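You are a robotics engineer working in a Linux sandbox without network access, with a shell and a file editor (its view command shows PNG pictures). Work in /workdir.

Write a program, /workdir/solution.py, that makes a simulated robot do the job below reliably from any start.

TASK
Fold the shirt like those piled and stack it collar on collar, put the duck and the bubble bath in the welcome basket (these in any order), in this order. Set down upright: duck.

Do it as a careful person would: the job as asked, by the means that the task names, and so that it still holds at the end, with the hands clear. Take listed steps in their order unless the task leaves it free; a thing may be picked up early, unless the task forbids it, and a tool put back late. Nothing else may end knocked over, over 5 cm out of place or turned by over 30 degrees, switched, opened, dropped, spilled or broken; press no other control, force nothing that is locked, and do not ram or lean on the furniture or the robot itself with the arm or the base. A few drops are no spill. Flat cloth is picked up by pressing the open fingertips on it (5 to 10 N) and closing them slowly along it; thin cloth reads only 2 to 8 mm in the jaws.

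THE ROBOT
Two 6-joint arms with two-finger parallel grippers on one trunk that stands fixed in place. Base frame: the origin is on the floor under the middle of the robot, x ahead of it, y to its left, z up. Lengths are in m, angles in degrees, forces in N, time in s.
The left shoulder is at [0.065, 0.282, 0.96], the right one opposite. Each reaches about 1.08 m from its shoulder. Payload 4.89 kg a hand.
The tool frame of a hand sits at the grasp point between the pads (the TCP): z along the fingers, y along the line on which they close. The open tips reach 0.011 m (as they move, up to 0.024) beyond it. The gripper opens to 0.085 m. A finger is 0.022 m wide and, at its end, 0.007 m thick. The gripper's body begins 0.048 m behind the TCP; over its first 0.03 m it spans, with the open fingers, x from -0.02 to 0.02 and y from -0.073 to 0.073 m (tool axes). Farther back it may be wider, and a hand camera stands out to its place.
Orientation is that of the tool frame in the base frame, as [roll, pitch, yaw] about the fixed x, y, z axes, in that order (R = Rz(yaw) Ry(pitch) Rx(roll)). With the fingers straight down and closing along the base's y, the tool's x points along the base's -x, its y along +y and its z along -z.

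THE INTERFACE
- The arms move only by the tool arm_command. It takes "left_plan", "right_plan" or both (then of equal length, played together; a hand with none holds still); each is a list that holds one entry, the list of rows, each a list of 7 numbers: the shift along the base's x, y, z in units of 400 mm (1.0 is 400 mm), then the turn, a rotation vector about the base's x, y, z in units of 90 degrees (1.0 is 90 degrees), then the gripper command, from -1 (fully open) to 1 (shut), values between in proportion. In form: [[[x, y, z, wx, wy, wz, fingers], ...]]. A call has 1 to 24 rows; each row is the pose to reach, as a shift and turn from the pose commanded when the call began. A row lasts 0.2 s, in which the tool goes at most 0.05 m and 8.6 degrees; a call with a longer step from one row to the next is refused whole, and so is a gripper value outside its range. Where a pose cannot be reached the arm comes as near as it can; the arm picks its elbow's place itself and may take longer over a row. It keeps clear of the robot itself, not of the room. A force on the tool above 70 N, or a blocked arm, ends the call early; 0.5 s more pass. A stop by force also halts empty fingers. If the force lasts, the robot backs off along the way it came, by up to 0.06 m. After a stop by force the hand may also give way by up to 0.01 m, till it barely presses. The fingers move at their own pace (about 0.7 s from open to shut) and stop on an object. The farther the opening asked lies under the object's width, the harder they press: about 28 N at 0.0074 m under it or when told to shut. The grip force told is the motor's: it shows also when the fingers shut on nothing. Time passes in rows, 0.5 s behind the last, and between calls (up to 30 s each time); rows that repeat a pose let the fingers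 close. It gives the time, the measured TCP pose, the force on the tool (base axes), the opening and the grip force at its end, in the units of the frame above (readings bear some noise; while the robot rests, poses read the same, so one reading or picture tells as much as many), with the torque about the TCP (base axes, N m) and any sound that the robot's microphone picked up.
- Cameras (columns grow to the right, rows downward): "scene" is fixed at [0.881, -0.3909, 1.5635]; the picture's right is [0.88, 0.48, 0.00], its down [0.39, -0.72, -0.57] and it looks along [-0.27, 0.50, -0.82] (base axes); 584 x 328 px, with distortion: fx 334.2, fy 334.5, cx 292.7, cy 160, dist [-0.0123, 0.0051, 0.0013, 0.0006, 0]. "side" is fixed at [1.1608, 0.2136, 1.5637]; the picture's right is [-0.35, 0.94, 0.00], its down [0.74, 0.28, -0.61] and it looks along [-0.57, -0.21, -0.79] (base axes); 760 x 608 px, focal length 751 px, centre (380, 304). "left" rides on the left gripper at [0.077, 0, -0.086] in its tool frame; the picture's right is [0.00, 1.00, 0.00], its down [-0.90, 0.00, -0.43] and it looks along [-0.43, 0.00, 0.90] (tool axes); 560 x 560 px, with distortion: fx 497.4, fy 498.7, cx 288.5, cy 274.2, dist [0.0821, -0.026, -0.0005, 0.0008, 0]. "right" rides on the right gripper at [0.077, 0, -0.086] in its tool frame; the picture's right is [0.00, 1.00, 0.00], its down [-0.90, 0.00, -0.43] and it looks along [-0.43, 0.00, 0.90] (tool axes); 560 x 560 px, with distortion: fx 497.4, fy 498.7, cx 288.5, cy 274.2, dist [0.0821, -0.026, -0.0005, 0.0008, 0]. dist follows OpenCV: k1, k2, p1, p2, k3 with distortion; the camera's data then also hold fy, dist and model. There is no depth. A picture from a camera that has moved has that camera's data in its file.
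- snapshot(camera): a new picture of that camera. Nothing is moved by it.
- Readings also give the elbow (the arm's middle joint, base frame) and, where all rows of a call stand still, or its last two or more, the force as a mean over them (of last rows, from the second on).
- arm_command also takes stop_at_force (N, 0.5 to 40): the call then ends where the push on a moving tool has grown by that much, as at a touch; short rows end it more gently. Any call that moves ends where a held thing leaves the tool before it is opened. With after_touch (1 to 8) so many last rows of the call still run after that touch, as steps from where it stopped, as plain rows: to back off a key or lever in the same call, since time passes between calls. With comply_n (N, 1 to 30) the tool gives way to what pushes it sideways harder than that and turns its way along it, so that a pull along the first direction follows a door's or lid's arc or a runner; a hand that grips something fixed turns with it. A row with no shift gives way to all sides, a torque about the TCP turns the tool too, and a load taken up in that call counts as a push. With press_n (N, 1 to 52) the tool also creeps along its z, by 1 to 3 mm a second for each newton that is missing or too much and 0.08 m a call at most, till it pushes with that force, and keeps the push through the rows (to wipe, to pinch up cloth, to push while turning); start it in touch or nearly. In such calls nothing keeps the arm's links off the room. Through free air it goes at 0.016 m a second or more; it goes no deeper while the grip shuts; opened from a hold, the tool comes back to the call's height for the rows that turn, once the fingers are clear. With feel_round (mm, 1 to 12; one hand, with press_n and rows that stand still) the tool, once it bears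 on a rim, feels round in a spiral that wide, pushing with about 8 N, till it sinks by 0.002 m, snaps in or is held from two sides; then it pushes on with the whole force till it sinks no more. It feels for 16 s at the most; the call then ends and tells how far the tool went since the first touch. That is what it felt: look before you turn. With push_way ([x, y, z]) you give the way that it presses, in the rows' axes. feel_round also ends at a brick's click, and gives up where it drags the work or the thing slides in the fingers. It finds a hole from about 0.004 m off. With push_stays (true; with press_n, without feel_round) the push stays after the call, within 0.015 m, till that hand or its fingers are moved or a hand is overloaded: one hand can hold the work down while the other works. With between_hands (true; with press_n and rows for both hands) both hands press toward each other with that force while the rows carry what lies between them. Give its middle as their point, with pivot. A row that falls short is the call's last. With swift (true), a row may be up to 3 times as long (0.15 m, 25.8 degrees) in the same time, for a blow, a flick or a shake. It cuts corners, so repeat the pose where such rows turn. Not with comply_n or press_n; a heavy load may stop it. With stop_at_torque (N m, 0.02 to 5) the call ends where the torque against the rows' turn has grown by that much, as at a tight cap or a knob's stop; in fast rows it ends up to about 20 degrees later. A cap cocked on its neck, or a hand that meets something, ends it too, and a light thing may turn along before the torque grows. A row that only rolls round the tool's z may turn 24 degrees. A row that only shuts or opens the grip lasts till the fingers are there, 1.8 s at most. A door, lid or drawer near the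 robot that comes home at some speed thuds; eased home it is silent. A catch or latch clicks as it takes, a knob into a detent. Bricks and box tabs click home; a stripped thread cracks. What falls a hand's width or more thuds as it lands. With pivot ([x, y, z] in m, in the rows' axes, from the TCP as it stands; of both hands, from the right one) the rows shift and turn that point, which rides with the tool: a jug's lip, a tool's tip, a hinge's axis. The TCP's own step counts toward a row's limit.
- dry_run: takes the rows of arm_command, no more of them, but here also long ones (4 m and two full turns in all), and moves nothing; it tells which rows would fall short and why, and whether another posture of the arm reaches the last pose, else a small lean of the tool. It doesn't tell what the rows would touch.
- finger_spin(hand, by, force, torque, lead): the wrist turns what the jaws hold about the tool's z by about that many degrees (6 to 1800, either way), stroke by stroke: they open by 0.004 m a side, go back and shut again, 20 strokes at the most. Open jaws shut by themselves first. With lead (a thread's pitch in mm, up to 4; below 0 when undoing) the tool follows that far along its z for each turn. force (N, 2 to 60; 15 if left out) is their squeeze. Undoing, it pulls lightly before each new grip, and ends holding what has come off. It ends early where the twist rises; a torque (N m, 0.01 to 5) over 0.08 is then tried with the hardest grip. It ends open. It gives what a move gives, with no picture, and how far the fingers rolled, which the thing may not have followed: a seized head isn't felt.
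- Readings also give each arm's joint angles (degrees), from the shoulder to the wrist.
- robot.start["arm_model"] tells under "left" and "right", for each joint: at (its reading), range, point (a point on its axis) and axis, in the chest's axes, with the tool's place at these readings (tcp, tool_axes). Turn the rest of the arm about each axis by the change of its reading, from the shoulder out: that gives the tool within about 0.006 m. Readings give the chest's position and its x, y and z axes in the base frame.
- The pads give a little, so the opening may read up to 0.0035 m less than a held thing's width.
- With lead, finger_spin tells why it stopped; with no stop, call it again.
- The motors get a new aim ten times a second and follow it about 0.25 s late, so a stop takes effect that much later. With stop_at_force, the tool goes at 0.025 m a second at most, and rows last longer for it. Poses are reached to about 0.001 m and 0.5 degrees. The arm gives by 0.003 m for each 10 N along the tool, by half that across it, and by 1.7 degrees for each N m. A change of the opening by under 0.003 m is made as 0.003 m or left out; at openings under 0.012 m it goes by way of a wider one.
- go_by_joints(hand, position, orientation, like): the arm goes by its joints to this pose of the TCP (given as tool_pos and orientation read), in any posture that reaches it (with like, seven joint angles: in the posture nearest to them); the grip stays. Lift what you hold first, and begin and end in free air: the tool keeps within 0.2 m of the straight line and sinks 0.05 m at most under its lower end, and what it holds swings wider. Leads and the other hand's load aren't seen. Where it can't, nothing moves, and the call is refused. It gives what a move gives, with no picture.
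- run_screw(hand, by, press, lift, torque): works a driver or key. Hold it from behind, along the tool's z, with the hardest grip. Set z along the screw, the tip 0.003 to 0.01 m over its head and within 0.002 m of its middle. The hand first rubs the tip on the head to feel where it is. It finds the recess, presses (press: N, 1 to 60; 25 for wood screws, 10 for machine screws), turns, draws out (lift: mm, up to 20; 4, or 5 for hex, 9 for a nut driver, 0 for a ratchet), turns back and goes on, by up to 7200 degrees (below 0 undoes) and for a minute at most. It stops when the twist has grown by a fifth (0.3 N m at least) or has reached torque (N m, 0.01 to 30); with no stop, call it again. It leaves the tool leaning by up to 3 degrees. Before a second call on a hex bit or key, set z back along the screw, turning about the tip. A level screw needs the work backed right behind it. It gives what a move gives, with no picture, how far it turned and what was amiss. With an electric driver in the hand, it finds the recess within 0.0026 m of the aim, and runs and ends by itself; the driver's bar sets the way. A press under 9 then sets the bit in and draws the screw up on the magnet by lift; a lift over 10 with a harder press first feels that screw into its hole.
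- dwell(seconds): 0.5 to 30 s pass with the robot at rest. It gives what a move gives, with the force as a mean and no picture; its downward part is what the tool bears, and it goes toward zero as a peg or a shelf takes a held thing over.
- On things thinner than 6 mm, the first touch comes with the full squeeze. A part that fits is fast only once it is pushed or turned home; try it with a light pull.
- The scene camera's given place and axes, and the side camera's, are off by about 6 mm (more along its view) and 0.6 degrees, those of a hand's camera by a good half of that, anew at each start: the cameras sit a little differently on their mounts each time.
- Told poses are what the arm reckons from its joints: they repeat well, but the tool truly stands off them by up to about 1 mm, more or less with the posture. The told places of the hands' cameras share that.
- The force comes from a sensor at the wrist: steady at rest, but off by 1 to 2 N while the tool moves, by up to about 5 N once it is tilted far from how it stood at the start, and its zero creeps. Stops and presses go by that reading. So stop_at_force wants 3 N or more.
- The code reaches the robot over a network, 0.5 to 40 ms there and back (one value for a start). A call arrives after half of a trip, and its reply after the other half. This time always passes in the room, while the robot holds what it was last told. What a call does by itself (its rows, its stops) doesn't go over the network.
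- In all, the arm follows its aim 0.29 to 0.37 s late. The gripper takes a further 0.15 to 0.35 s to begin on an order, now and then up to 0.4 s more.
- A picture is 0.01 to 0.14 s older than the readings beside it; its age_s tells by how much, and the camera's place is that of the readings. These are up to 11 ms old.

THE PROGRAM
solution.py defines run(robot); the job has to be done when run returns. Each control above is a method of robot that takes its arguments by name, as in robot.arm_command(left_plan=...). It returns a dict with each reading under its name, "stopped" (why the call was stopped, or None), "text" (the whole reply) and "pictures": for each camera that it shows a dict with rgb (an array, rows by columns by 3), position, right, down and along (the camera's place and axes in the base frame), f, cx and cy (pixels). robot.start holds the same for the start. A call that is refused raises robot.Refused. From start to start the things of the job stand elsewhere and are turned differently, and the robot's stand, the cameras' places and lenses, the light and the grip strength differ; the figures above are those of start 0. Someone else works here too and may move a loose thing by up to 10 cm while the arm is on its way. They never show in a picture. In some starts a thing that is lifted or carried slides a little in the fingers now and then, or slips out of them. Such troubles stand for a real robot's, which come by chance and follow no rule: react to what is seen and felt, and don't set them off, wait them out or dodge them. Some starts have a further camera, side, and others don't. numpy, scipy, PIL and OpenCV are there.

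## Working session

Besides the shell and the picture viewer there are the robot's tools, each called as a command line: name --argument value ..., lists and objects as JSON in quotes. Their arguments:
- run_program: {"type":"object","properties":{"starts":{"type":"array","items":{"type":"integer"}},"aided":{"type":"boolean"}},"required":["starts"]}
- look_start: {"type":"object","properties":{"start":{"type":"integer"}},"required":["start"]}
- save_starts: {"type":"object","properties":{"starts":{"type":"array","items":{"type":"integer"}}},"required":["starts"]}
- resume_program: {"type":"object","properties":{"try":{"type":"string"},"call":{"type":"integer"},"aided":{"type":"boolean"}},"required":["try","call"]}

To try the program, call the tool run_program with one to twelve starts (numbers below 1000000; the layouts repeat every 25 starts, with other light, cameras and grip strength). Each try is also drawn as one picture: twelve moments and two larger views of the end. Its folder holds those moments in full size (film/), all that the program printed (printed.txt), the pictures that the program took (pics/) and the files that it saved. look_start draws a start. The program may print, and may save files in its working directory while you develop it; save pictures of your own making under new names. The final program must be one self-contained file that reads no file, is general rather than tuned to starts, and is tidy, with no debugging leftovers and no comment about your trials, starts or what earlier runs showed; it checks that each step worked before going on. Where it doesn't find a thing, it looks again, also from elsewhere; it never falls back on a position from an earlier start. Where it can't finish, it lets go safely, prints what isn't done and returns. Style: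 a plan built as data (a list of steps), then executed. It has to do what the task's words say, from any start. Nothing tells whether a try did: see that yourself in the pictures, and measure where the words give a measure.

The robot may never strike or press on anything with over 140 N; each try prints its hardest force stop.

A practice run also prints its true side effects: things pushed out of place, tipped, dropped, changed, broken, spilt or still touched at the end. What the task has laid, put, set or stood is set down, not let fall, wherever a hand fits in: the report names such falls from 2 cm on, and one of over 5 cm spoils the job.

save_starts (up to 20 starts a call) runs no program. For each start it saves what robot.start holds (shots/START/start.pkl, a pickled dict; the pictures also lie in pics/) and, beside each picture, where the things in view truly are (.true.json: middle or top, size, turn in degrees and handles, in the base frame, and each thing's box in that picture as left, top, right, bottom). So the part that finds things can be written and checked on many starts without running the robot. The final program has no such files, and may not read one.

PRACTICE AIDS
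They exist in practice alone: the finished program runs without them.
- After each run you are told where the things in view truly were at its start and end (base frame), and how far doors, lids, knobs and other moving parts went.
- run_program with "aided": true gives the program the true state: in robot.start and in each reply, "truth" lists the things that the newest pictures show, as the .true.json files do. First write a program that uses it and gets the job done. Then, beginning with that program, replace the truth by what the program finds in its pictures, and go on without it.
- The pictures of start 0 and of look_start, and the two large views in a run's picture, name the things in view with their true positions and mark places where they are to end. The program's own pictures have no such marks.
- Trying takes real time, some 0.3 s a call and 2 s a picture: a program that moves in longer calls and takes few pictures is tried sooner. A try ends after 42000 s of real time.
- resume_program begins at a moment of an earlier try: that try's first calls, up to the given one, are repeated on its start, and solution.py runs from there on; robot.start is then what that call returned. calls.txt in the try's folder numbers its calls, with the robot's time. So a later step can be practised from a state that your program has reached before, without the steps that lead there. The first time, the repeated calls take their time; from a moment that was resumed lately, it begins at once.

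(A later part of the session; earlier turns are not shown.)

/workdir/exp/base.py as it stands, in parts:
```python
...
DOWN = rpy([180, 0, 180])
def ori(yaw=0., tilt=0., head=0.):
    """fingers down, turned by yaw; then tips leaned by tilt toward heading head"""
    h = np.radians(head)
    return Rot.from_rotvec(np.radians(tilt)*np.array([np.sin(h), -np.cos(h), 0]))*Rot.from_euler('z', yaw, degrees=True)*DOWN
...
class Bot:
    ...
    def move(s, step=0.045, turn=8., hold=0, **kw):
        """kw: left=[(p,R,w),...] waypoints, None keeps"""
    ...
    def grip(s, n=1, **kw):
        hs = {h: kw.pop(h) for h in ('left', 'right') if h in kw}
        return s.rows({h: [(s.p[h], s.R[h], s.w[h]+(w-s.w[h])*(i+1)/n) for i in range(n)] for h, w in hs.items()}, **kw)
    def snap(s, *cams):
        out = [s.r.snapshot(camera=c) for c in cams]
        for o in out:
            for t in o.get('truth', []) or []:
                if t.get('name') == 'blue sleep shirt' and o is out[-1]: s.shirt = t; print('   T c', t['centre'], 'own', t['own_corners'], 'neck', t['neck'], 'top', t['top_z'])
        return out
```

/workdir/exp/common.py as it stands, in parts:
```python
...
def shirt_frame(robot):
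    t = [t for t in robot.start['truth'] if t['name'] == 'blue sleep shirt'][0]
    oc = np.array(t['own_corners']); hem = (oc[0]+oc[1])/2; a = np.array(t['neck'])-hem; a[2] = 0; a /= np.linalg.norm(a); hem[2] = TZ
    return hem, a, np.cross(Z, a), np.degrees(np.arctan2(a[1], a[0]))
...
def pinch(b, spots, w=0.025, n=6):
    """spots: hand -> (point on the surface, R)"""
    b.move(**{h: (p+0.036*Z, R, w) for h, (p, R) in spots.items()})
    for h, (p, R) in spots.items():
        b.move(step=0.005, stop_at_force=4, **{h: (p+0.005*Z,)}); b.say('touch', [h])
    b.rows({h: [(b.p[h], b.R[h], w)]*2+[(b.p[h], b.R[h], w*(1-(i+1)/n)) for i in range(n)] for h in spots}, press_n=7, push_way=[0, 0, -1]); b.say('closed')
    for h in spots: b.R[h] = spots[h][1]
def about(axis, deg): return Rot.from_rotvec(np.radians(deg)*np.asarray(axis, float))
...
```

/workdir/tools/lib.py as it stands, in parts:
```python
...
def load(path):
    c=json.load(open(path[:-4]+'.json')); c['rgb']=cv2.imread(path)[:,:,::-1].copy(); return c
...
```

View /workdir/v/a.png

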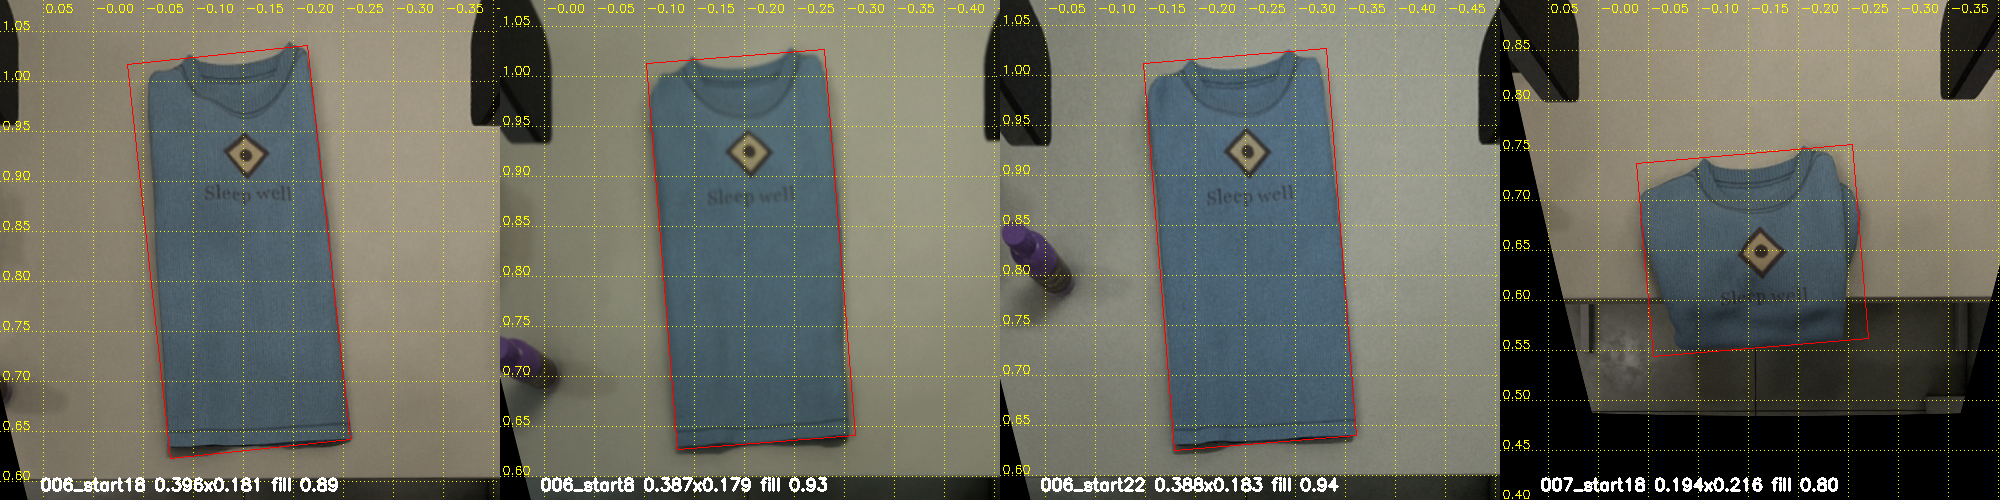

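save_starts --starts '[44,69,94,119,144,169,194,219,244,269,294,37,62,87,112,137,43,68,93,118]'

```text
shots/44: start.pkl, pics/000_scene.true.json, pics/000_right.true.json, pics/000_left.true.json, pics/000_side.true.json
shots/69: start.pkl, pics/000_scene.true.json, pics/000_right.true.json, pics/000_left.true.json, pics/000_side.true.json
shots/94: start.pkl, pics/000_scene.true.json, pics/000_right.true.json, pics/000_left.true.json, pics/000_side.true.json
shots/119: start.pkl, pics/000_scene.true.json, pics/000_right.true.json, pics/000_left.true.json, pics/000_side.true.json
shots/144: start.pkl, pics/000_scene.true.json, pics/000_right.true.json, pics/000_left.true.json, pics/000_side.true.json
shots/169: start.pkl, pics/000_scene.true.json, pics/000_right.true.json, pics/000_left.true.json, pics/000_side.true.json
shots/194: start.pkl, pics/000_scene.true.json, pics/000_right.true.json, pics/000_left.true.json, pics/000_side.true.json
shots/219: start.pkl, pics/000_scene.true.json, pics/000_right.true.json, pics/000_left.true.json, pics/000_side.true.json
shots/244: start.pkl, pics/000_scene.true.json, pics/000_right.true.json, pics/000_left.true.json, pics/000_side.true.json
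shots/269: start.pkl, pics/000_scene.true.json, pics/000_right.true.json, pics/000_left.true.json, pics/000_side.true.json
shots/294: start.pkl, pics/000_scene.true.json, pics/000_right.true.json, pics/000_left.true.json, pics/000_side.true.json
shots/37: start.pkl, pics/000_scene.true.json, pics/000_right.true.json, pics/000_left.true.json, pics/000_side.true.json
shots/62: start.pkl, pics/000_scene.true.json, pics/000_right.true.json, pics/000_left.true.json, pics/000_side.true.json
shots/87: start.pkl, pics/000_scene.true.json, pics/000_right.true.json, pics/000_left.true.json, pics/000_side.true.json
shots/112: start.pkl, pics/000_scene.true.json, pics/000_right.true.json, pics/000_left.true.json, pics/000_side.true.json
shots/137: start.pkl, pics/000_scene.true.json, pics/000_right.true.json, pics/000_left.true.json, pics/000_side.true.json
shots/43: start.pkl, pics/000_scene.true.json, pics/000_right.true.json, pics/000_left.true.json, pics/000_side.true.json
shots/68: start.pkl, pics/000_scene.true.json, pics/000_right.true.json, pics/000_left.true.json, pics/000_side.true.json
shots/93: start.pkl, pics/000_scene.true.json, pics/000_right.true.json, pics/000_left.true.json, pics/000_side.true.json
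shots/118: start.pkl, pics/000_scene.true.json, pics/000_right.true.json, pics/000_left.true.json, pics/000_side.true.json
```

```bash
cd /workdir; ls; ls exp tools runs; cat exp/base.py; cat exp/common.py
```

```text
__pycache__
exp
pics
runs
shots
solution.py
start0
tools
v
exp:
base.py
common.py
e1.py
e2.py
e3.py
e4.py
e5.py

runs:
002_start1
004_start18
005_start18
005_start22
005_start8
006_start18
006_start22
006_start8
007_start18
008_start18

tools:
lib.py
mk.sh
mont.py
top.py
import time, pickle
import numpy as np, cv2
from scipy.spatial.transform import Rotation as Rot, Slerp

def rpy(a): return Rot.from_euler('xyz', a, degrees=True)
DOWN = rpy([180, 0, 180])
def ori(yaw=0., tilt=0., head=0.):
    """fingers down, turned by yaw; then tips leaned by tilt toward heading head"""
    h = np.radians(head)
    return Rot.from_rotvec(np.radians(tilt)*np.array([np.sin(h), -np.cos(h), 0]))*Rot.from_euler('z', yaw, degrees=True)*DOWN
def gval(w): return float(np.clip(1-2*w/0.085, -1, 1))

class Bot:
    def __init__(s, robot):
        s.r = robot; s.last = robot.start; s.n = 0
        s.p = {}; s.R = {}; s.w = {}
        for h in ('left', 'right'):
            s.sync(h); w = s.last[h+'_width']; s.w[h] = 0.085 if w > 0.083 else (0. if s.last[h+'_gripper_force'] > 5 else w)
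        s.t0 = time.time()
    def sync(s, h):
        s.p[h] = np.array(s.last[h+'_tool_pos'], float); s.R[h] = rpy(s.last[h+'_orientation'])
    def pos(s, h): return np.array(s.last[h+'_tool_pos'])
    def say(s, tag, hs=('left', 'right')):
        L = s.last
        print(f"[{tag}] t={L['time_s']} real={time.time()-s.t0:.0f}  ", *[f"{h[0]} p={L[h+'_tool_pos']} F={L[h+'_ft_force']} w={L[h+'_width']} g={L[h+'_gripper_force']}" for h in hs], flush=True)
    def rows(s, tracks, **kw):
        n = len(next(iter(tracks.values())))
        for a in range(0, n, 24):
            plans = {}
            for h, tr in tracks.items():
                plans[h+'_plan'] = [[[*map(float, (p-s.p[h])/0.4), *map(float, (R*s.R[h].inv()).as_rotvec()/(np.pi/2)), gval(w)] for p, R, w in tr[a:a+24]]]
            s.last = s.r.arm_command(**plans, **kw)
            for h, tr in tracks.items():
                s.p[h], s.R[h], s.w[h] = tr[a:a+24][-1]
                if s.last['stopped'] or 'press_n' in kw: s.sync(h)
            if s.last['stopped']:
                print('STOPPED', s.last['stopped'][:90]); return False
        return True
    def move(s, step=0.045, turn=8., hold=0, **kw):
        """kw: left=[(p,R,w),...] waypoints, None keeps"""
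        ways = {h: kw.pop(h) for h in ('left', 'right') if h in kw}
        ways = {h: (w if isinstance(w, list) else [w]) for h, w in ways.items()}
        cur = {h: (s.p[h], s.R[h], s.w[h]) for h in ways}; tracks = {h: [] for h in ways}
        for k in range(len(next(iter(ways.values())))):
            nxt = {}; n = 1
            for h in ways:
                p, R, w = (list(ways[h][k])+[None, None])[:3]
                nxt[h] = (cur[h][0] if p is None else np.array(p, float), cur[h][1] if R is None else R, cur[h][2] if w is None else w)
                n = max(n, int(np.ceil(np.linalg.norm(nxt[h][0]-cur[h][0])/step-1e-6)), int(np.ceil(np.degrees((nxt[h][1]*cur[h][1].inv()).magnitude())/turn-1e-6)))
            for h in ways:
                rv = (nxt[h][1]*cur[h][1].inv()).as_rotvec()
                for i in range(1, n+1):
                    u = i/n
                    tracks[h].append((cur[h][0]+u*(nxt[h][0]-cur[h][0]), Rot.from_rotvec(u*rv)*cur[h][1], cur[h][2]+u*(nxt[h][2]-cur[h][2])))
            cur = nxt
        for h in ways: tracks[h] += [tracks[h][-1]]*hold
        return s.rows(tracks, **kw)
    def grip(s, n=1, **kw):
        hs = {h: kw.pop(h) for h in ('left', 'right') if h in kw}
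        return s.rows({h: [(s.p[h], s.R[h], s.w[h]+(w-s.w[h])*(i+1)/n) for i in range(n)] for h, w in hs.items()}, **kw)
    def snap(s, *cams):
        out = [s.r.snapshot(camera=c) for c in cams]
        for o in out:
            for t in o.get('truth', []) or []:
                if t.get('name') == 'blue sleep shirt' and o is out[-1]: s.shirt = t; print('   T c', t['centre'], 'own', t['own_corners'], 'neck', t['neck'], 'top', t['top_z'])
        return out

Z = np.array([0, 0, 1.]); TZ = 0.74
def shirt_frame(robot):
    t = [t for t in robot.start['truth'] if t['name'] == 'blue sleep shirt'][0]
    oc = np.array(t['own_corners']); hem = (oc[0]+oc[1])/2; a = np.array(t['neck'])-hem; a[2] = 0; a /= np.linalg.norm(a); hem[2] = TZ
    return hem, a, np.cross(Z, a), np.degrees(np.arctan2(a[1], a[0]))
def variant(robot, table):
    key = {0.6135: 18, 0.6884: 7, 0.6368: 8, 0.541: 22, 0.631: 1, 0.5516: 3, 0.5557: 5, 0.621: 6, 0.5384: 9, 0.5389: 10, 0.6176: 15, 0.5837: 20, 0.5999: 0, 0.6333: 16}
    x = robot.start['left_tool_pos'][0]
    return table[key[min(key, key=lambda k: abs(k-x))]]
def pinch(b, spots, w=0.025, n=6):
    """spots: hand -> (point on the surface, R)"""
    b.move(**{h: (p+0.036*Z, R, w) for h, (p, R) in spots.items()})
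    for h, (p, R) in spots.items():
        b.move(step=0.005, stop_at_force=4, **{h: (p+0.005*Z,)}); b.say('touch', [h])
    b.rows({h: [(b.p[h], b.R[h], w)]*2+[(b.p[h], b.R[h], w*(1-(i+1)/n)) for i in range(n)] for h in spots}, press_n=7, push_way=[0, 0, -1]); b.say('closed')
    for h in spots: b.R[h] = spots[h][1]
def about(axis, deg): return Rot.from_rotvec(np.radians(deg)*np.asarray(axis, float))
def edge_grip(yaw, skew, pitch):
    """tool that holds the bundle's near edge; pitch 0: bundle level, 90: hanging"""
    flat = about([0, 1, 0], -90)*about([1, 0, 0], -skew)*ori(90)
    return about(Z, yaw)*about([0, 1, 0], pitch)*flat
def look_at(eye, target, hint):
    """tool pose that puts the hand camera at eye, looking at target; hint: about where the camera sits from the tool axis"""
    v = np.array(target, float)-eye; v /= np.linalg.norm(v)
    u = np.array(hint, float); u -= (u@v)*v; u /= np.linalg.norm(u)
    x, z = 0.903*u-0.43*v, 0.43*u+0.903*v
    R = Rot.from_matrix(np.array([x, np.cross(z, x), z]).T)
    return np.array(eye)-R.apply([0.077, 0, -0.086]), R
```

```bash
cd /workdir; cat exp/e3.py; cat exp/e4.py; cat exp/e5.py; cat tools/lib.py; cat tools/top.py; cat tools/mk.sh
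```

```text
def run(robot):
    b = Bot(robot)
    V = variant(robot, {18: dict(e=0.02, hr=0.215, w=0.025, w2=0.03), 8: dict(e=0.03, hr=0.21, w=0.025, w2=0.05), 22: dict(e=0.015, hr=0.225, w=0.03, w2=0.08)})
    hem, a, l, yaw = shirt_frame(robot)
    PL, PR = hem+0.025*a+0.092*l, hem+0.355*a+0.092*l
    RL, RR = ori(yaw, 20, yaw), ori(yaw, 30, yaw)
    b.move(left=(PL+0.2*Z, RL, V['w']), right=(PR+0.15*Z, RR, V['w']))
    pinch(b, {'left': (PL, RL), 'right': (PR, RR)}, V['w'], n=3)
    c = hem+0.03*l-0.01*a
    def at(s, h, lean=0):
        return dict(left=(c+0.025*a+s*l+h*Z, Rot.from_rotvec(-np.radians(lean)*a)*RL), right=(c+0.355*a+s*l+h*Z, RR))
    def path(*pts): return {h: [at(*p)[h] for p in pts] for h in ('left', 'right')}
    b.move(step=0.03, **path((0.07, 0.18, 10), (0.05, 0.335, 20)))
    b.move(step=0.025, **path((-0.09-V['e'], V['hr'], 20), (-0.02, 0.125, 20), (0.085, 0.033, 20))); b.say('down')
    b.grip(left=0.03, right=0.03)
    b.move(step=0.02, **at(0.11, 0.08, 20))
    b.move(left=([0.55, 0.2, 1.0], DOWN, 0.085), right=([0.66, c[1], 1.15], ori(0, 0), 0.085)); b.say('end')
    o = b.snap('side', 'right')
    pile = max([t for t in o[-1]['truth']+robot.start['truth'] if t['name'].startswith('folded')], key=lambda t: t['centre'][2]); print(pile)
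    neck = np.array(b.shirt['neck']); neck[2] = TZ
    M = neck-0.187*a+0.01*Z
    R2 = ori(yaw+90, 25, yaw-90)
    b.move(right=(M+0.1*Z, R2, V['w2']))
    pinch(b, {'right': (M, R2)}, V['w2'], n=4); b.snap('side', 'scene')
    b.move(step=0.02, right=(M+0.1*Z,)); b.snap('side', 'scene')
    b.move(step=0.025, right=(M+0.27*Z,), hold=3); b.say('up'); b.snap('side', 'scene', 'right')

def run(robot):
    b = Bot(robot)
    yaw = 1.9; a = np.array([np.cos(np.radians(yaw)), np.sin(np.radians(yaw)), 0]); l = np.cross(Z, a)
    hem = np.array([0.632, -0.163, TZ]); edge = 0.60
    M = hem+0.19*a
    RL, RR = ori(yaw-90, 20, yaw-90), ori(yaw+90, 20, yaw+90)
    g = 0.062; w = 0.04
    b.move(left=(M+g*l+0.25*Z+[-0.1, 0.1, 0], RL, w), right=(M-g*l+0.15*Z, RR, w))
    b.move(left=(M+g*l+0.12*Z, RL, w)); b.say('above'); b.snap('side')
    pinch(b, {'left': (M+g*l+0.005*Z, RL), 'right': (M-g*l+0.005*Z, RR)}, w, n=3); b.snap('side', 'scene')
    def at(x, h, pitch=0):
        c = M+(x-M[0])*a+h*Z; T = about(l, -pitch)
        return dict(left=(c+g*l, T*RL), right=(c-g*l, T*RR))
    def path(*pts): return {h: [at(*p)[h] for p in pts] for h in ('left', 'right')}
    b.move(step=0.025, **path((M[0]-0.02, 0.12))); b.snap('side', 'scene')
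    b.move(step=0.025, **path((edge+0.16, 0.235))); b.say('up'); b.snap('side', 'scene')
    b.move(step=0.025, **path((edge+0.05, 0.125, 20))); b.snap('side', 'scene')
    b.move(step=0.025, **path((edge-0.05, 0.025, 40))); b.say('down'); b.snap('side', 'scene')
    b.grip(left=0.04, right=0.04)
    b.move(step=0.025, **path((edge-0.10, 0.07, 40))); b.snap('side', 'scene')
    b.move(left=([0.5, 0.25, 0.95], RL, 0.085), right=([0.5, -0.2, 0.95], RR, 0.085))
    b.move(right=([0.58, -0.17, 1.05], ori(0), 0.085)); b.say('end')
    b.snap('side', 'scene', 'right')

def run(robot):
    b = Bot(robot)
    p, R = look_at([0.60, 0.22, 0.93], [0.62, -0.2, 0.80], [0, 0, 1])
    G = lambda pitch: edge_grip(0, 25, pitch)
    P = np.array([0.575, -0.16, 0.755])
    b.move(left=(p, R, 0.085), right=([0.50, -0.13, 0.9], G(60), 0.085))
    b.move(right=([0.49, -0.125, 0.77], G(12), 0.085)); b.say('before'); b.snap('left', 'right')
    b.move(step=0.02, right=(P,)); b.say('in'); b.snap('left', 'side')
    b.grip(right=0.0); b.say('shut'); b.snap('left', 'side')
    b.move(step=0.02, right=(P+0.07*Z,)); b.snap('left', 'side', 'scene')
    b.move(step=0.02, right=(P+0.16*Z,), hold=2); b.say('up'); b.snap('left', 'side', 'scene')
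    b.move(step=0.02, right=(P+0.19*Z, G(45)), hold=2); b.snap('left', 'side', 'scene')
    b.move(step=0.02, right=(P+0.2*Z, G(85)), hold=2); b.say('hang'); b.snap('left', 'side', 'scene')
import json,pickle,numpy as np,cv2
from scipy.spatial.transform import Rotation as Rot
def load(path):
    c=json.load(open(path[:-4]+'.json')); c['rgb']=cv2.imread(path)[:,:,::-1].copy(); return c
def KD(c): return np.array([[c['f'],0,c['cx']],[0,c.get('fy',c['f']),c['cy']],[0,0,1.]]),np.array(c.get('dist',[0]*5),float)
def axes(c): return np.array([c['right'],c['down'],c['along']])
def proj(c,P):
    P=np.asarray(P,float); q=(P.reshape(-1,3)-c['position'])@axes(c).T
    K,D=KD(c); z=np.maximum(q[:,2],1e-3); x=q[:,0]/z;y=q[:,1]/z; r=np.minimum(x*x+y*y,1.5)
    k=1+D[0]*r+D[1]*r*r
    u=x*k+2*D[2]*x*y+D[3]*(r+2*x*x); v=y*k+D[2]*(r+2*y*y)+2*D[3]*x*y
    return np.stack([K[0,0]*u+K[0,2],K[1,1]*v+K[1,2]],-1).reshape(P.shape[:-1]+(2,))
def ray(c,uv):
    K,D=KD(c); n=cv2.undistortPoints(np.asarray(uv,float).reshape(-1,1,2),K,D).reshape(-1,2)
    return np.c_[n,np.ones(len(n))]@axes(c)
def back(c,uv,z):
    d=ray(c,uv); p=np.array(c['position']); return p+d*((z-p[2])/d[:,2])[:,None]
def ortho(c,x0,x1,y0,y1,z,res=0.001):
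    xs=np.arange(x1,x0,-res); ys=np.arange(y1,y0,-res)
    P=np.stack(np.broadcast_arrays(xs[:,None],ys[None,:],z),-1)
    uv=proj(c,P).astype(np.float32)
    return cv2.remap(c['rgb'],uv[...,0],uv[...,1],cv2.INTER_LINEAR)
def grid(im,x0,x1,y0,y1,res=0.001,st=0.05):
    im=im.copy()
    for x in np.arange(np.ceil(x0/st)*st,x1,st):
        r=int(round((x1-x)/res)); im[r:r+1,::4]=(255,255,0); cv2.putText(im,f'{x:.2f}',(2,r-2),0,0.4,(255,255,0),1)
    for y in np.arange(np.ceil(y0/st)*st,y1,st):
        r=int(round((y1-y)/res)); im[::4,r:r+1]=(255,255,0); cv2.putText(im,f'{y:.2f}',(r+2,12),0,0.4,(255,255,0),1)
    return im
class Arm:
    def __init__(s,m,chest=(0,0,0.96)):
        k=[0,1,3,4,5,6]
        s.at=np.radians(m['at'])[k]; s.pt=np.array(m['point'])[k]+chest; s.ax=np.array(m['axis'])[k]; s.ax/=np.linalg.norm(s.ax,axis=1)[:,None]
        s.rng=np.radians(m['range'])[k]; s.tcp=np.array(m['tcp'])+chest; s.R0=Rot.from_matrix(np.array(m['tool_axes']).T).as_matrix()
    def fk(s,q):
        R=np.eye(3);t=np.zeros(3);P=[];A=[]
        for i in range(6):
            P.append(R@s.pt[i]+t);A.append(R@s.ax[i])
            r=cv2.Rodrigues(s.ax[i]*(q[i]-s.at[i]))[0]; t=t+R@(s.pt[i]-r@s.pt[i]); R=R@r
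        return R@s.tcp+t,R@s.R0,np.array(P),np.array(A)
    def ik(s,p,R,q=None,n=60):
        q=s.at.copy() if q is None else q.copy(); R=R.as_matrix()
        for _ in range(n):
            t,M,P,A=s.fk(q); e=np.r_[p-t,0.3*cv2.Rodrigues(R@M.T)[0].ravel()]
            if np.linalg.norm(e)<1e-4: break
            J=np.r_[np.cross(A,t-P).T,0.3*A.T]
            dq=J.T@np.linalg.solve(J@J.T+1e-4*np.eye(6),e); m=np.abs(dq).max()
            q=np.clip(q+dq*min(1,0.3/m),s.rng[:,0],s.rng[:,1])
        return q,np.linalg.norm(e)
def arms(i=0):
    d=pickle.load(open(f'/workdir/shots/{i}/start.pkl','rb')); return {h:Arm(d['arm_model'][h]) for h in('left','right')}
def ori(yaw=0., tilt=0., head=0.):
    h = np.radians(head)
    return Rot.from_rotvec(np.radians(tilt)*np.array([np.sin(h), -np.cos(h), 0]))*Rot.from_euler('z', yaw, degrees=True)*Rot.from_euler('xyz',[180,0,180],degrees=True)
import sys,glob
sys.path.insert(0,'/workdir/tools')
from lib import *
from mont import mont
def blue(im):
    f=im.astype(np.float32)+4; return (np.log(f[...,2]/f[...,0])>0.22)&(im.sum(-1)>40)
def view(path,z=0.75,half=0.25,res=0.001,centre=None):
    c=load(path)
    if centre is None:
        m=blue(c['rgb']).astype(np.uint8); n,lab,st,ce=cv2.connectedComponentsWithStats(m); k=1+np.argmax(st[1:,4]); ys,xs=np.nonzero(lab==k)
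        P=back(c,np.c_[xs,ys][::20],z); centre=(P.min(0)+P.max(0))/2
    b=(centre[0]-half,centre[0]+half,centre[1]-half,centre[1]+half)
    return ortho(c,*b,z,res),b
if __name__=='__main__':
    ims=[]; half=float(sys.argv[1]); z=float(sys.argv[2])
    for p in sys.argv[3:]:
        if not p.endswith('.png'): p=sorted(glob.glob(p+'/pics/*right.png'))[-1]
        res=half/250; im,b=view(p,z,half,res); m=blue(im).astype(np.uint8)
        n,lab,st,ce=cv2.connectedComponentsWithStats(m); k=1+np.argmax(st[1:,4]); cn=max(cv2.findContours((lab==k).astype(np.uint8),0,1)[0],key=len)
        r=cv2.minAreaRect(cn); im=np.clip(im*(150/np.percentile(im,90)),0,255).astype(np.uint8); im=grid(im,*b,res)
        cv2.polylines(im,[np.int32(cv2.boxPoints(r))],True,(255,0,0),1)
        t=f"{p.split('/')[1]} {r[1][0]*res:.3f}x{r[1][1]*res:.3f} fill {cv2.contourArea(cn)/r[1][0]/r[1][1]:.2f}"; print(t)
        cv2.putText(im,t,(40,490),0,0.55,(255,255,255),2); ims.append(im[:500,:500,::-1].copy())
    mont(ims,'/workdir/v/a.png',min(4,len(ims)),500)
#!/bin/bash
cd /workdir; cat exp/base.py "$@" > solution.py; python3 -m py_compile solution.py && date
```

View /workdir/start0/pics/000_side.png

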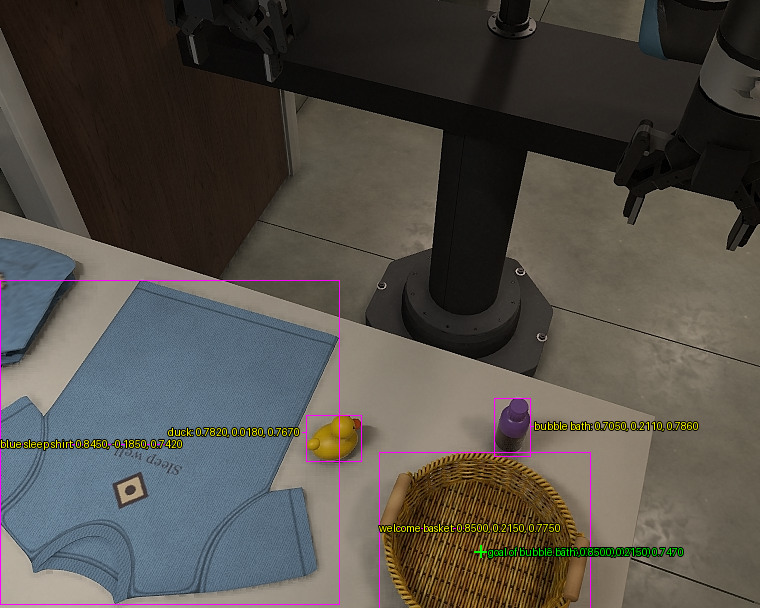

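View /workdir/start0/pics/000_scene.png

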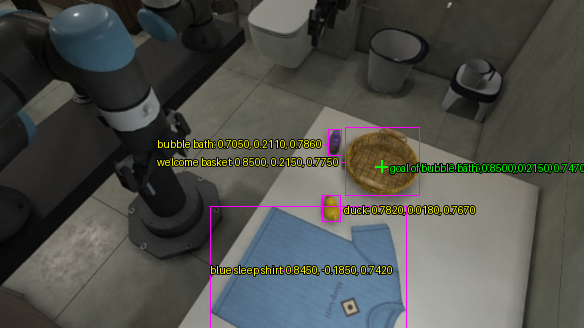

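```bash
cd /workdir; ls shots/18 shots/18/pics; cat shots/18/pics/*scene*.true.json | head -120; cat runs/006_start18/calls.txt; ls runs/006_start18/pics
```

```text
shots/18:
pics
start.pkl

shots/18/pics:
000_left.json
000_left.png
000_left.true.json
000_right.json
000_right.png
000_right.true.json
000_scene.json
000_scene.png
000_scene.true.json
000_side.json
000_side.png
000_side.true.json
{"time_s": 0.0, "things": [{"name": "blue sleep shirt", "centre": [0.845, -0.185, 0.742], "corners": [[0.938, 0.049, 0.743], [0.635, -0.041, 0.742], [0.645, -0.342, 0.743], [0.954, -0.411, 0.743]], "top_z": 0.748, "own_corners": [[0.635, -0.041, 0.742], [0.645, -0.342, 0.743], [0.954, -0.411, 0.743], [0.938, 0.049, 0.743]], "lies_open": 1.0, "neck": [1.025, -0.179, 0.742], "box": [144, 194, 375, 331]}, {"name": "duck", "centre": [0.683, 0.263, 0.767], "size": [0.045, 0.062, 0.054], "yaw": 123.0, "tilt": 0, "foot_top_z": [0.74, 0.793], "box": [335, 136, 360, 154]}, {"name": "welcome basket", "top": [0.85, 0.215, 0.747], "size": [0.132, 0.132], "yaw": 0.0}, {"name": "bubble bath", "centre": [0.689, 0.096, 0.786], "size": [0.034, 0.034, 0.092], "yaw": -93.0, "tilt": 0, "foot_top_z": [0.74, 0.832], "box": [302, 150, 316, 183]}, {"name": "welcome basket", "centre": [0.85, 0.215, 0.775], "size": [0.206, 0.212, 0.07], "yaw": 0.0, "tilt": 0, "foot_top_z": [0.74, 0.81], "box": [346, 146, 432, 216]}, {"name": "folded blue sleep shirt", "centre": [0.77, -0.511, 0.77], "size": [0.18, 0.199, 0.02], "yaw": -90.0, "tilt": 0, "foot_top_z": [0.76, 0.781], "box": [58, 307, 119, 330]}, {"name": "folded blue sleep shirt", "centre": [0.776, -0.517, 0.75], "size": [0.18, 0.199, 0.02], "yaw": -92.0, "tilt": 0, "foot_top_z": [0.737, 0.762]}]}1 3.9 s arm_command
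2 5.5 s arm_command
3 6.8 s arm_command
4 8.2 s arm_command
5 10.6 s arm_command
6 13.8 s arm_command
7 18.4 s arm_command
8 19.6 s arm_command
9 21.7 s arm_command
10 24.7 s arm_command
11 24.7 s snapshot
12 24.8 s snapshot
13 27.8 s arm_command
14 28.8 s arm_command
15 30.4 s arm_command
16 32.9 s arm_command
17 32.9 s snapshot
18 32.9 s snapshot
19 34.5 s arm_command
20 34.6 s snapshot
21 34.6 s snapshot
22 37.2 s arm_command
23 37.2 s snapshot
24 37.2 s snapshot
25 37.3 s snapshot
000_left.json
000_left.png
000_right.json
000_right.png
000_scene.json
000_scene.png
000_side.json
000_side.png
015_side.json
015_side.png
016_right.json
016_right.png
022_side.json
022_side.png
023_scene.json
023_scene.png
025_side.json
025_side.png
026_scene.json
026_scene.png
028_side.json
028_side.png
029_scene.json
029_scene.png
030_right.json
030_right.png
```

```bash
cd /workdir; cat > tools/layouts.py <<'E'
import json,glob,pickle,numpy as np
def things(i):
    T={}
    for f in glob.glob(f'/workdir/shots/{i}/pics/*.true.json'):
        for t in json.load(open(f))['things']:
            if 'centre' in t: T[(t['name'],round(t['centre'][2],2))]=t
    return T
if __name__=='__main__':
  for i in range(25):
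    T=things(i); g=lambda n:[t for k,t in sorted(T.items()) if k[0]==n]
    s=g('blue sleep shirt')[0]; xs,ys=s['centre'][:2]
    uv=lambda t:f"({t['centre'][0]-xs+0.245:.2f},{t['centre'][1]-ys:+.2f})"
    p=g('folded blue sleep shirt')
    print(i,xs,ys,'duck',uv(g('duck')[0]),'bot',uv(g('bubble bath')[0]),'pile',[(uv(t),t['yaw']) for t in p])
E
python3 tools/layouts.py; python3 - <<'E'
import pickle
for i in (19,44,69,94):
    d=pickle.load(open(f'/workdir/shots/{i}/start.pkl','rb')); print(i,d['left_tool_pos'],d['right_tool_pos'],d['pictures']['scene']['position'],d['pictures']['right']['f'],list(d['pictures']))
E
```

```text
0 0.845 -0.185 duck (0.18,+0.20) bot (0.10,+0.40) pile []
1 0.895 -0.335 duck (0.09,+0.45) bot (0.07,+0.34) pile [('(0.15,-0.32)', -84.0), ('(0.14,-0.32)', -82.0)]
2 0.895 -0.335 duck (0.09,+0.44) bot (0.11,+0.29) pile []
3 0.895 -0.235 duck (0.09,+0.38) bot (0.14,+0.25) pile []
4 0.845 -0.185 duck (0.09,+0.36) bot (0.24,+0.25) pile []
5 0.895 -0.235 duck (0.08,+0.26) bot (0.09,+0.43) pile []
6 0.895 -0.285 duck (0.09,+0.31) bot (0.06,+0.47) pile [('(0.18,-0.34)', -94.0), ('(0.17,-0.34)', -91.0)]
7 0.845 -0.135 duck (0.06,+0.19) bot (0.10,+0.48) pile []
8 0.845 -0.235 duck (0.07,+0.41) bot (0.10,+0.24) pile []
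9 0.895 -0.235 duck (0.10,+0.49) bot (0.14,+0.18) pile []
10 0.845 -0.285 duck (0.08,+0.47) bot (0.08,+0.32) pile [('(0.16,-0.34)', -72.0)]
11 0.895 -0.285 duck (0.06,+0.26) bot (0.05,+0.45) pile [('(0.15,-0.35)', -86.0), ('(0.14,-0.35)', -83.0)]
12 0.845 -0.185 duck (0.06,+0.43) bot (0.04,+0.35) pile []
13 0.895 -0.335 duck (0.01,+0.42) bot (0.07,+0.29) pile []
14 0.845 -0.185 duck (0.09,+0.45) bot (0.07,+0.18) pile []
15 0.895 -0.185 duck (0.09,+0.42) bot (0.07,+0.32) pile []
16 0.895 -0.135 duck (0.10,+0.35) bot (0.09,+0.51) pile []
17 0.895 -0.285 duck (0.09,+0.47) bot (0.15,+0.26) pile []
18 0.845 -0.185 duck (0.08,+0.45) bot (0.09,+0.28) pile [('(0.18,-0.33)', -92.0), ('(0.17,-0.33)', -90.0)]
19 0.845 -0.185 duck (0.09,+0.46) bot (0.06,+0.38) pile []
20 0.845 -0.335 duck (0.06,+0.49) bot (0.09,+0.37) pile []
21 0.895 -0.285 duck (0.20,+0.21) bot (0.10,+0.43) pile []
22 0.845 -0.285 duck (0.06,+0.47) bot (0.20,+0.23) pile []
23 0.895 -0.285 duck (0.07,+0.49) bot (0.08,+0.41) pile []
24 0.895 -0.285 duck (0.05,+0.42) bot (0.17,+0.21) pile [('(0.17,-0.34)', -89.0), ('(0.17,-0.33)', -87.0)]
19 [0.5838, 0.3255, 1.0885] [0.6509, -0.1582, 1.0334] [0.813  0.6158 1.4996] 497.4 ['scene', 'right', 'left', 'side']
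44 [0.5134, 0.2982, 1.0093] [0.6017, -0.1253, 1.0713] [ 1.0336 -0.4283  1.5011] 497.4 ['scene', 'right', 'left', 'side']
69 [0.6683, 0.3556, 1.0259] [0.5731, -0.184, 1.0729] [ 0.7842 -0.43    1.5486] 497.4 ['scene', 'right', 'left', 'side']
94 [0.5766, 0.3033, 1.0867] [0.5376, -0.1583, 0.9995] [0.9467 0.9275 1.6455] 497.4 ['scene', 'right', 'left', 'side']
```

```bash
cd /workdir; cat > tools/mk.sh <<'E'
#!/bin/bash
cd /workdir
python3 - > exp/keys.py <<'P'
import pickle,glob
K={}
for f in glob.glob('shots/*/start.pkl'):
    d=pickle.load(open(f,'rb')); K[int(f.split('/')[1])]=tuple(d['left_tool_pos'])
print('KEYS =',K)
print('''def start_no(robot):
    p = np.array(robot.start['left_tool_pos']); return min(KEYS, key=lambda k: np.abs(p-KEYS[k]).sum())''')
P
cat exp/base.py exp/keys.py "$@" > solution.py; python3 -m py_compile solution.py && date
E
cat > exp/slay.py <<'E'

def slay(b, robot, e=0.03, hr=0.21, de=0.0, dh=0.0, w=0.025, shift=(-0.01, 0.03), off=0.092):
    hem, a, l, yaw = shirt_frame(robot)
    PL, PR = hem+0.025*a+off*l, hem+0.355*a+off*l
    RL, RR = ori(yaw, 20, yaw), ori(yaw, 30, yaw)
    b.move(left=(PL+0.2*Z, RL, w), right=(PR+0.15*Z, RR, w))
    pinch(b, {'left': (PL, RL), 'right': (PR, RR)}, w, n=2)
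    c = hem+shift[1]*l+shift[0]*a
    def at(s, h, lean=0, ds=0, dh=0):
        return dict(left=(c+0.025*a+s*l+h*Z, Rot.from_rotvec(-np.radians(lean)*a)*RL), right=(c+0.355*a+(s+ds)*l+(h+dh)*Z, RR))
    def path(*pts): return {h: [at(*p)[h] for p in pts] for h in ('left', 'right')}
    b.move(step=0.03, **path((0.07, 0.18, 10), (0.05, 0.335, 20)))
    b.move(step=0.025, **path((-0.09-e, hr, 20, -de, dh), (-0.02, 0.125, 20), (0.085, 0.033, 20)))
    b.grip(left=0.03, right=0.03)
    b.move(step=0.02, **at(0.11, 0.08, 20))
    return c, a, l, yaw
E
cat > exp/e6.py <<'E'

def run(robot):
    b = Bot(robot); no = start_no(robot)
    V = {19: dict(h=0.07, df=0.03), 44: dict(h=0.10, df=0.06), 69: dict(h=0.13, df=0.08), 94: dict(h=0.16, df=0.08),
         119: dict(h=0.10, df=0.06, st=0.048), 144: dict(h=0.13, df=0.08, st=0.048), 169: dict(h=0.13, df=0.02, w=0.025), 194: dict(h=0.10, df=0.06, g=0.072, w=0.025),
         219: dict(h=0.06, df=0.03, g=0, w=0.05), 244: dict(h=0.09, df=0.05, g=0, w=0.05), 269: dict(h=0.09, df=0.05, g=0, w=0.08), 294: dict(h=0.12, df=0.07, g=0, w=0.08)}[no]
    h, df, g, w, st = V['h'], V['df'], V.get('g', 0.062), V.get('w', 0.04), V.get('st', 0.025)
    c, a, l, yaw = slay(b, robot, shift=(0.02, 0.03))
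    b.move(left=([0.55, 0.2, 1.0], DOWN, 0.085), right=([0.70, c[1], 1.15], ori(0, 0), 0.085))
    b.snap('right')
    M = c+0.195*a
    if g:
        H = {'left': (g, ori(yaw-90, 20, yaw-90)), 'right': (-g, ori(yaw+90, 20, yaw+90))}
        b.move(left=(M+g*l+0.25*Z+[-0.1, 0.1, 0], H['left'][1], w), right=(M-g*l+0.15*Z, H['right'][1], w))
        b.move(left=(M+g*l+0.12*Z,))
    else:
        H = {'right': (0, ori(yaw+90))}
        b.move(right=(M+0.12*Z, H['right'][1], w))
    pinch(b, {k: (M+s*l+0.005*Z, R) for k, (s, R) in H.items()}, w, n=2)
    def at(x, z, pitch=0):
        return {k: (M+x*a+(z+0.015)*Z+s*l, about(l, -pitch)*R) for k, (s, R) in H.items()}
    def path(*pts): return {k: [at(*p)[k] for p in pts] for k in H}
    L = 0.19; xp = df-(L-h); xt = xp-np.sqrt(L*L-h*h)
    pts = [(df*0.3, h*0.6), (df, h), (xp, h, 10), (xt*0.8+xp*0.2, h*0.9, 30), (xp-L, 0.045, 35), (xp-L-0.02, 0.02, 35)]
    if st > 0.03: b.move(step=st, **path(*pts))
    else:
        b.move(step=st, **path(*pts[:3])); b.snap('side', 'scene')
        b.move(step=st, **path(*pts[3:]))
    b.snap('side')
    b.grip(**{k: 0.04 for k in H})
    b.move(step=0.03, **path((xp-L-0.07, 0.08, 35)))
    if g: b.move(left=([0.5, 0.25, 0.95], None, 0.085), right=([0.5, -0.2, 0.95], None, 0.085))
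    b.move(right=([0.60, c[1], 1.08], ori(0), 0.085))
    b.snap('side', 'scene', 'right')
E
sed -i "s/; b.say('touch', \[h\])//; s/; b.say('closed')/; print('w', [b.last[h+'_width'] for h in spots])/" exp/common.py
sed -i "s/; print('   T c', t\['centre'\].*$//" exp/base.py
tools/mk.sh exp/common.py exp/slay.py exp/e6.py
```

```text
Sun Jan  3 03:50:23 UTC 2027
```

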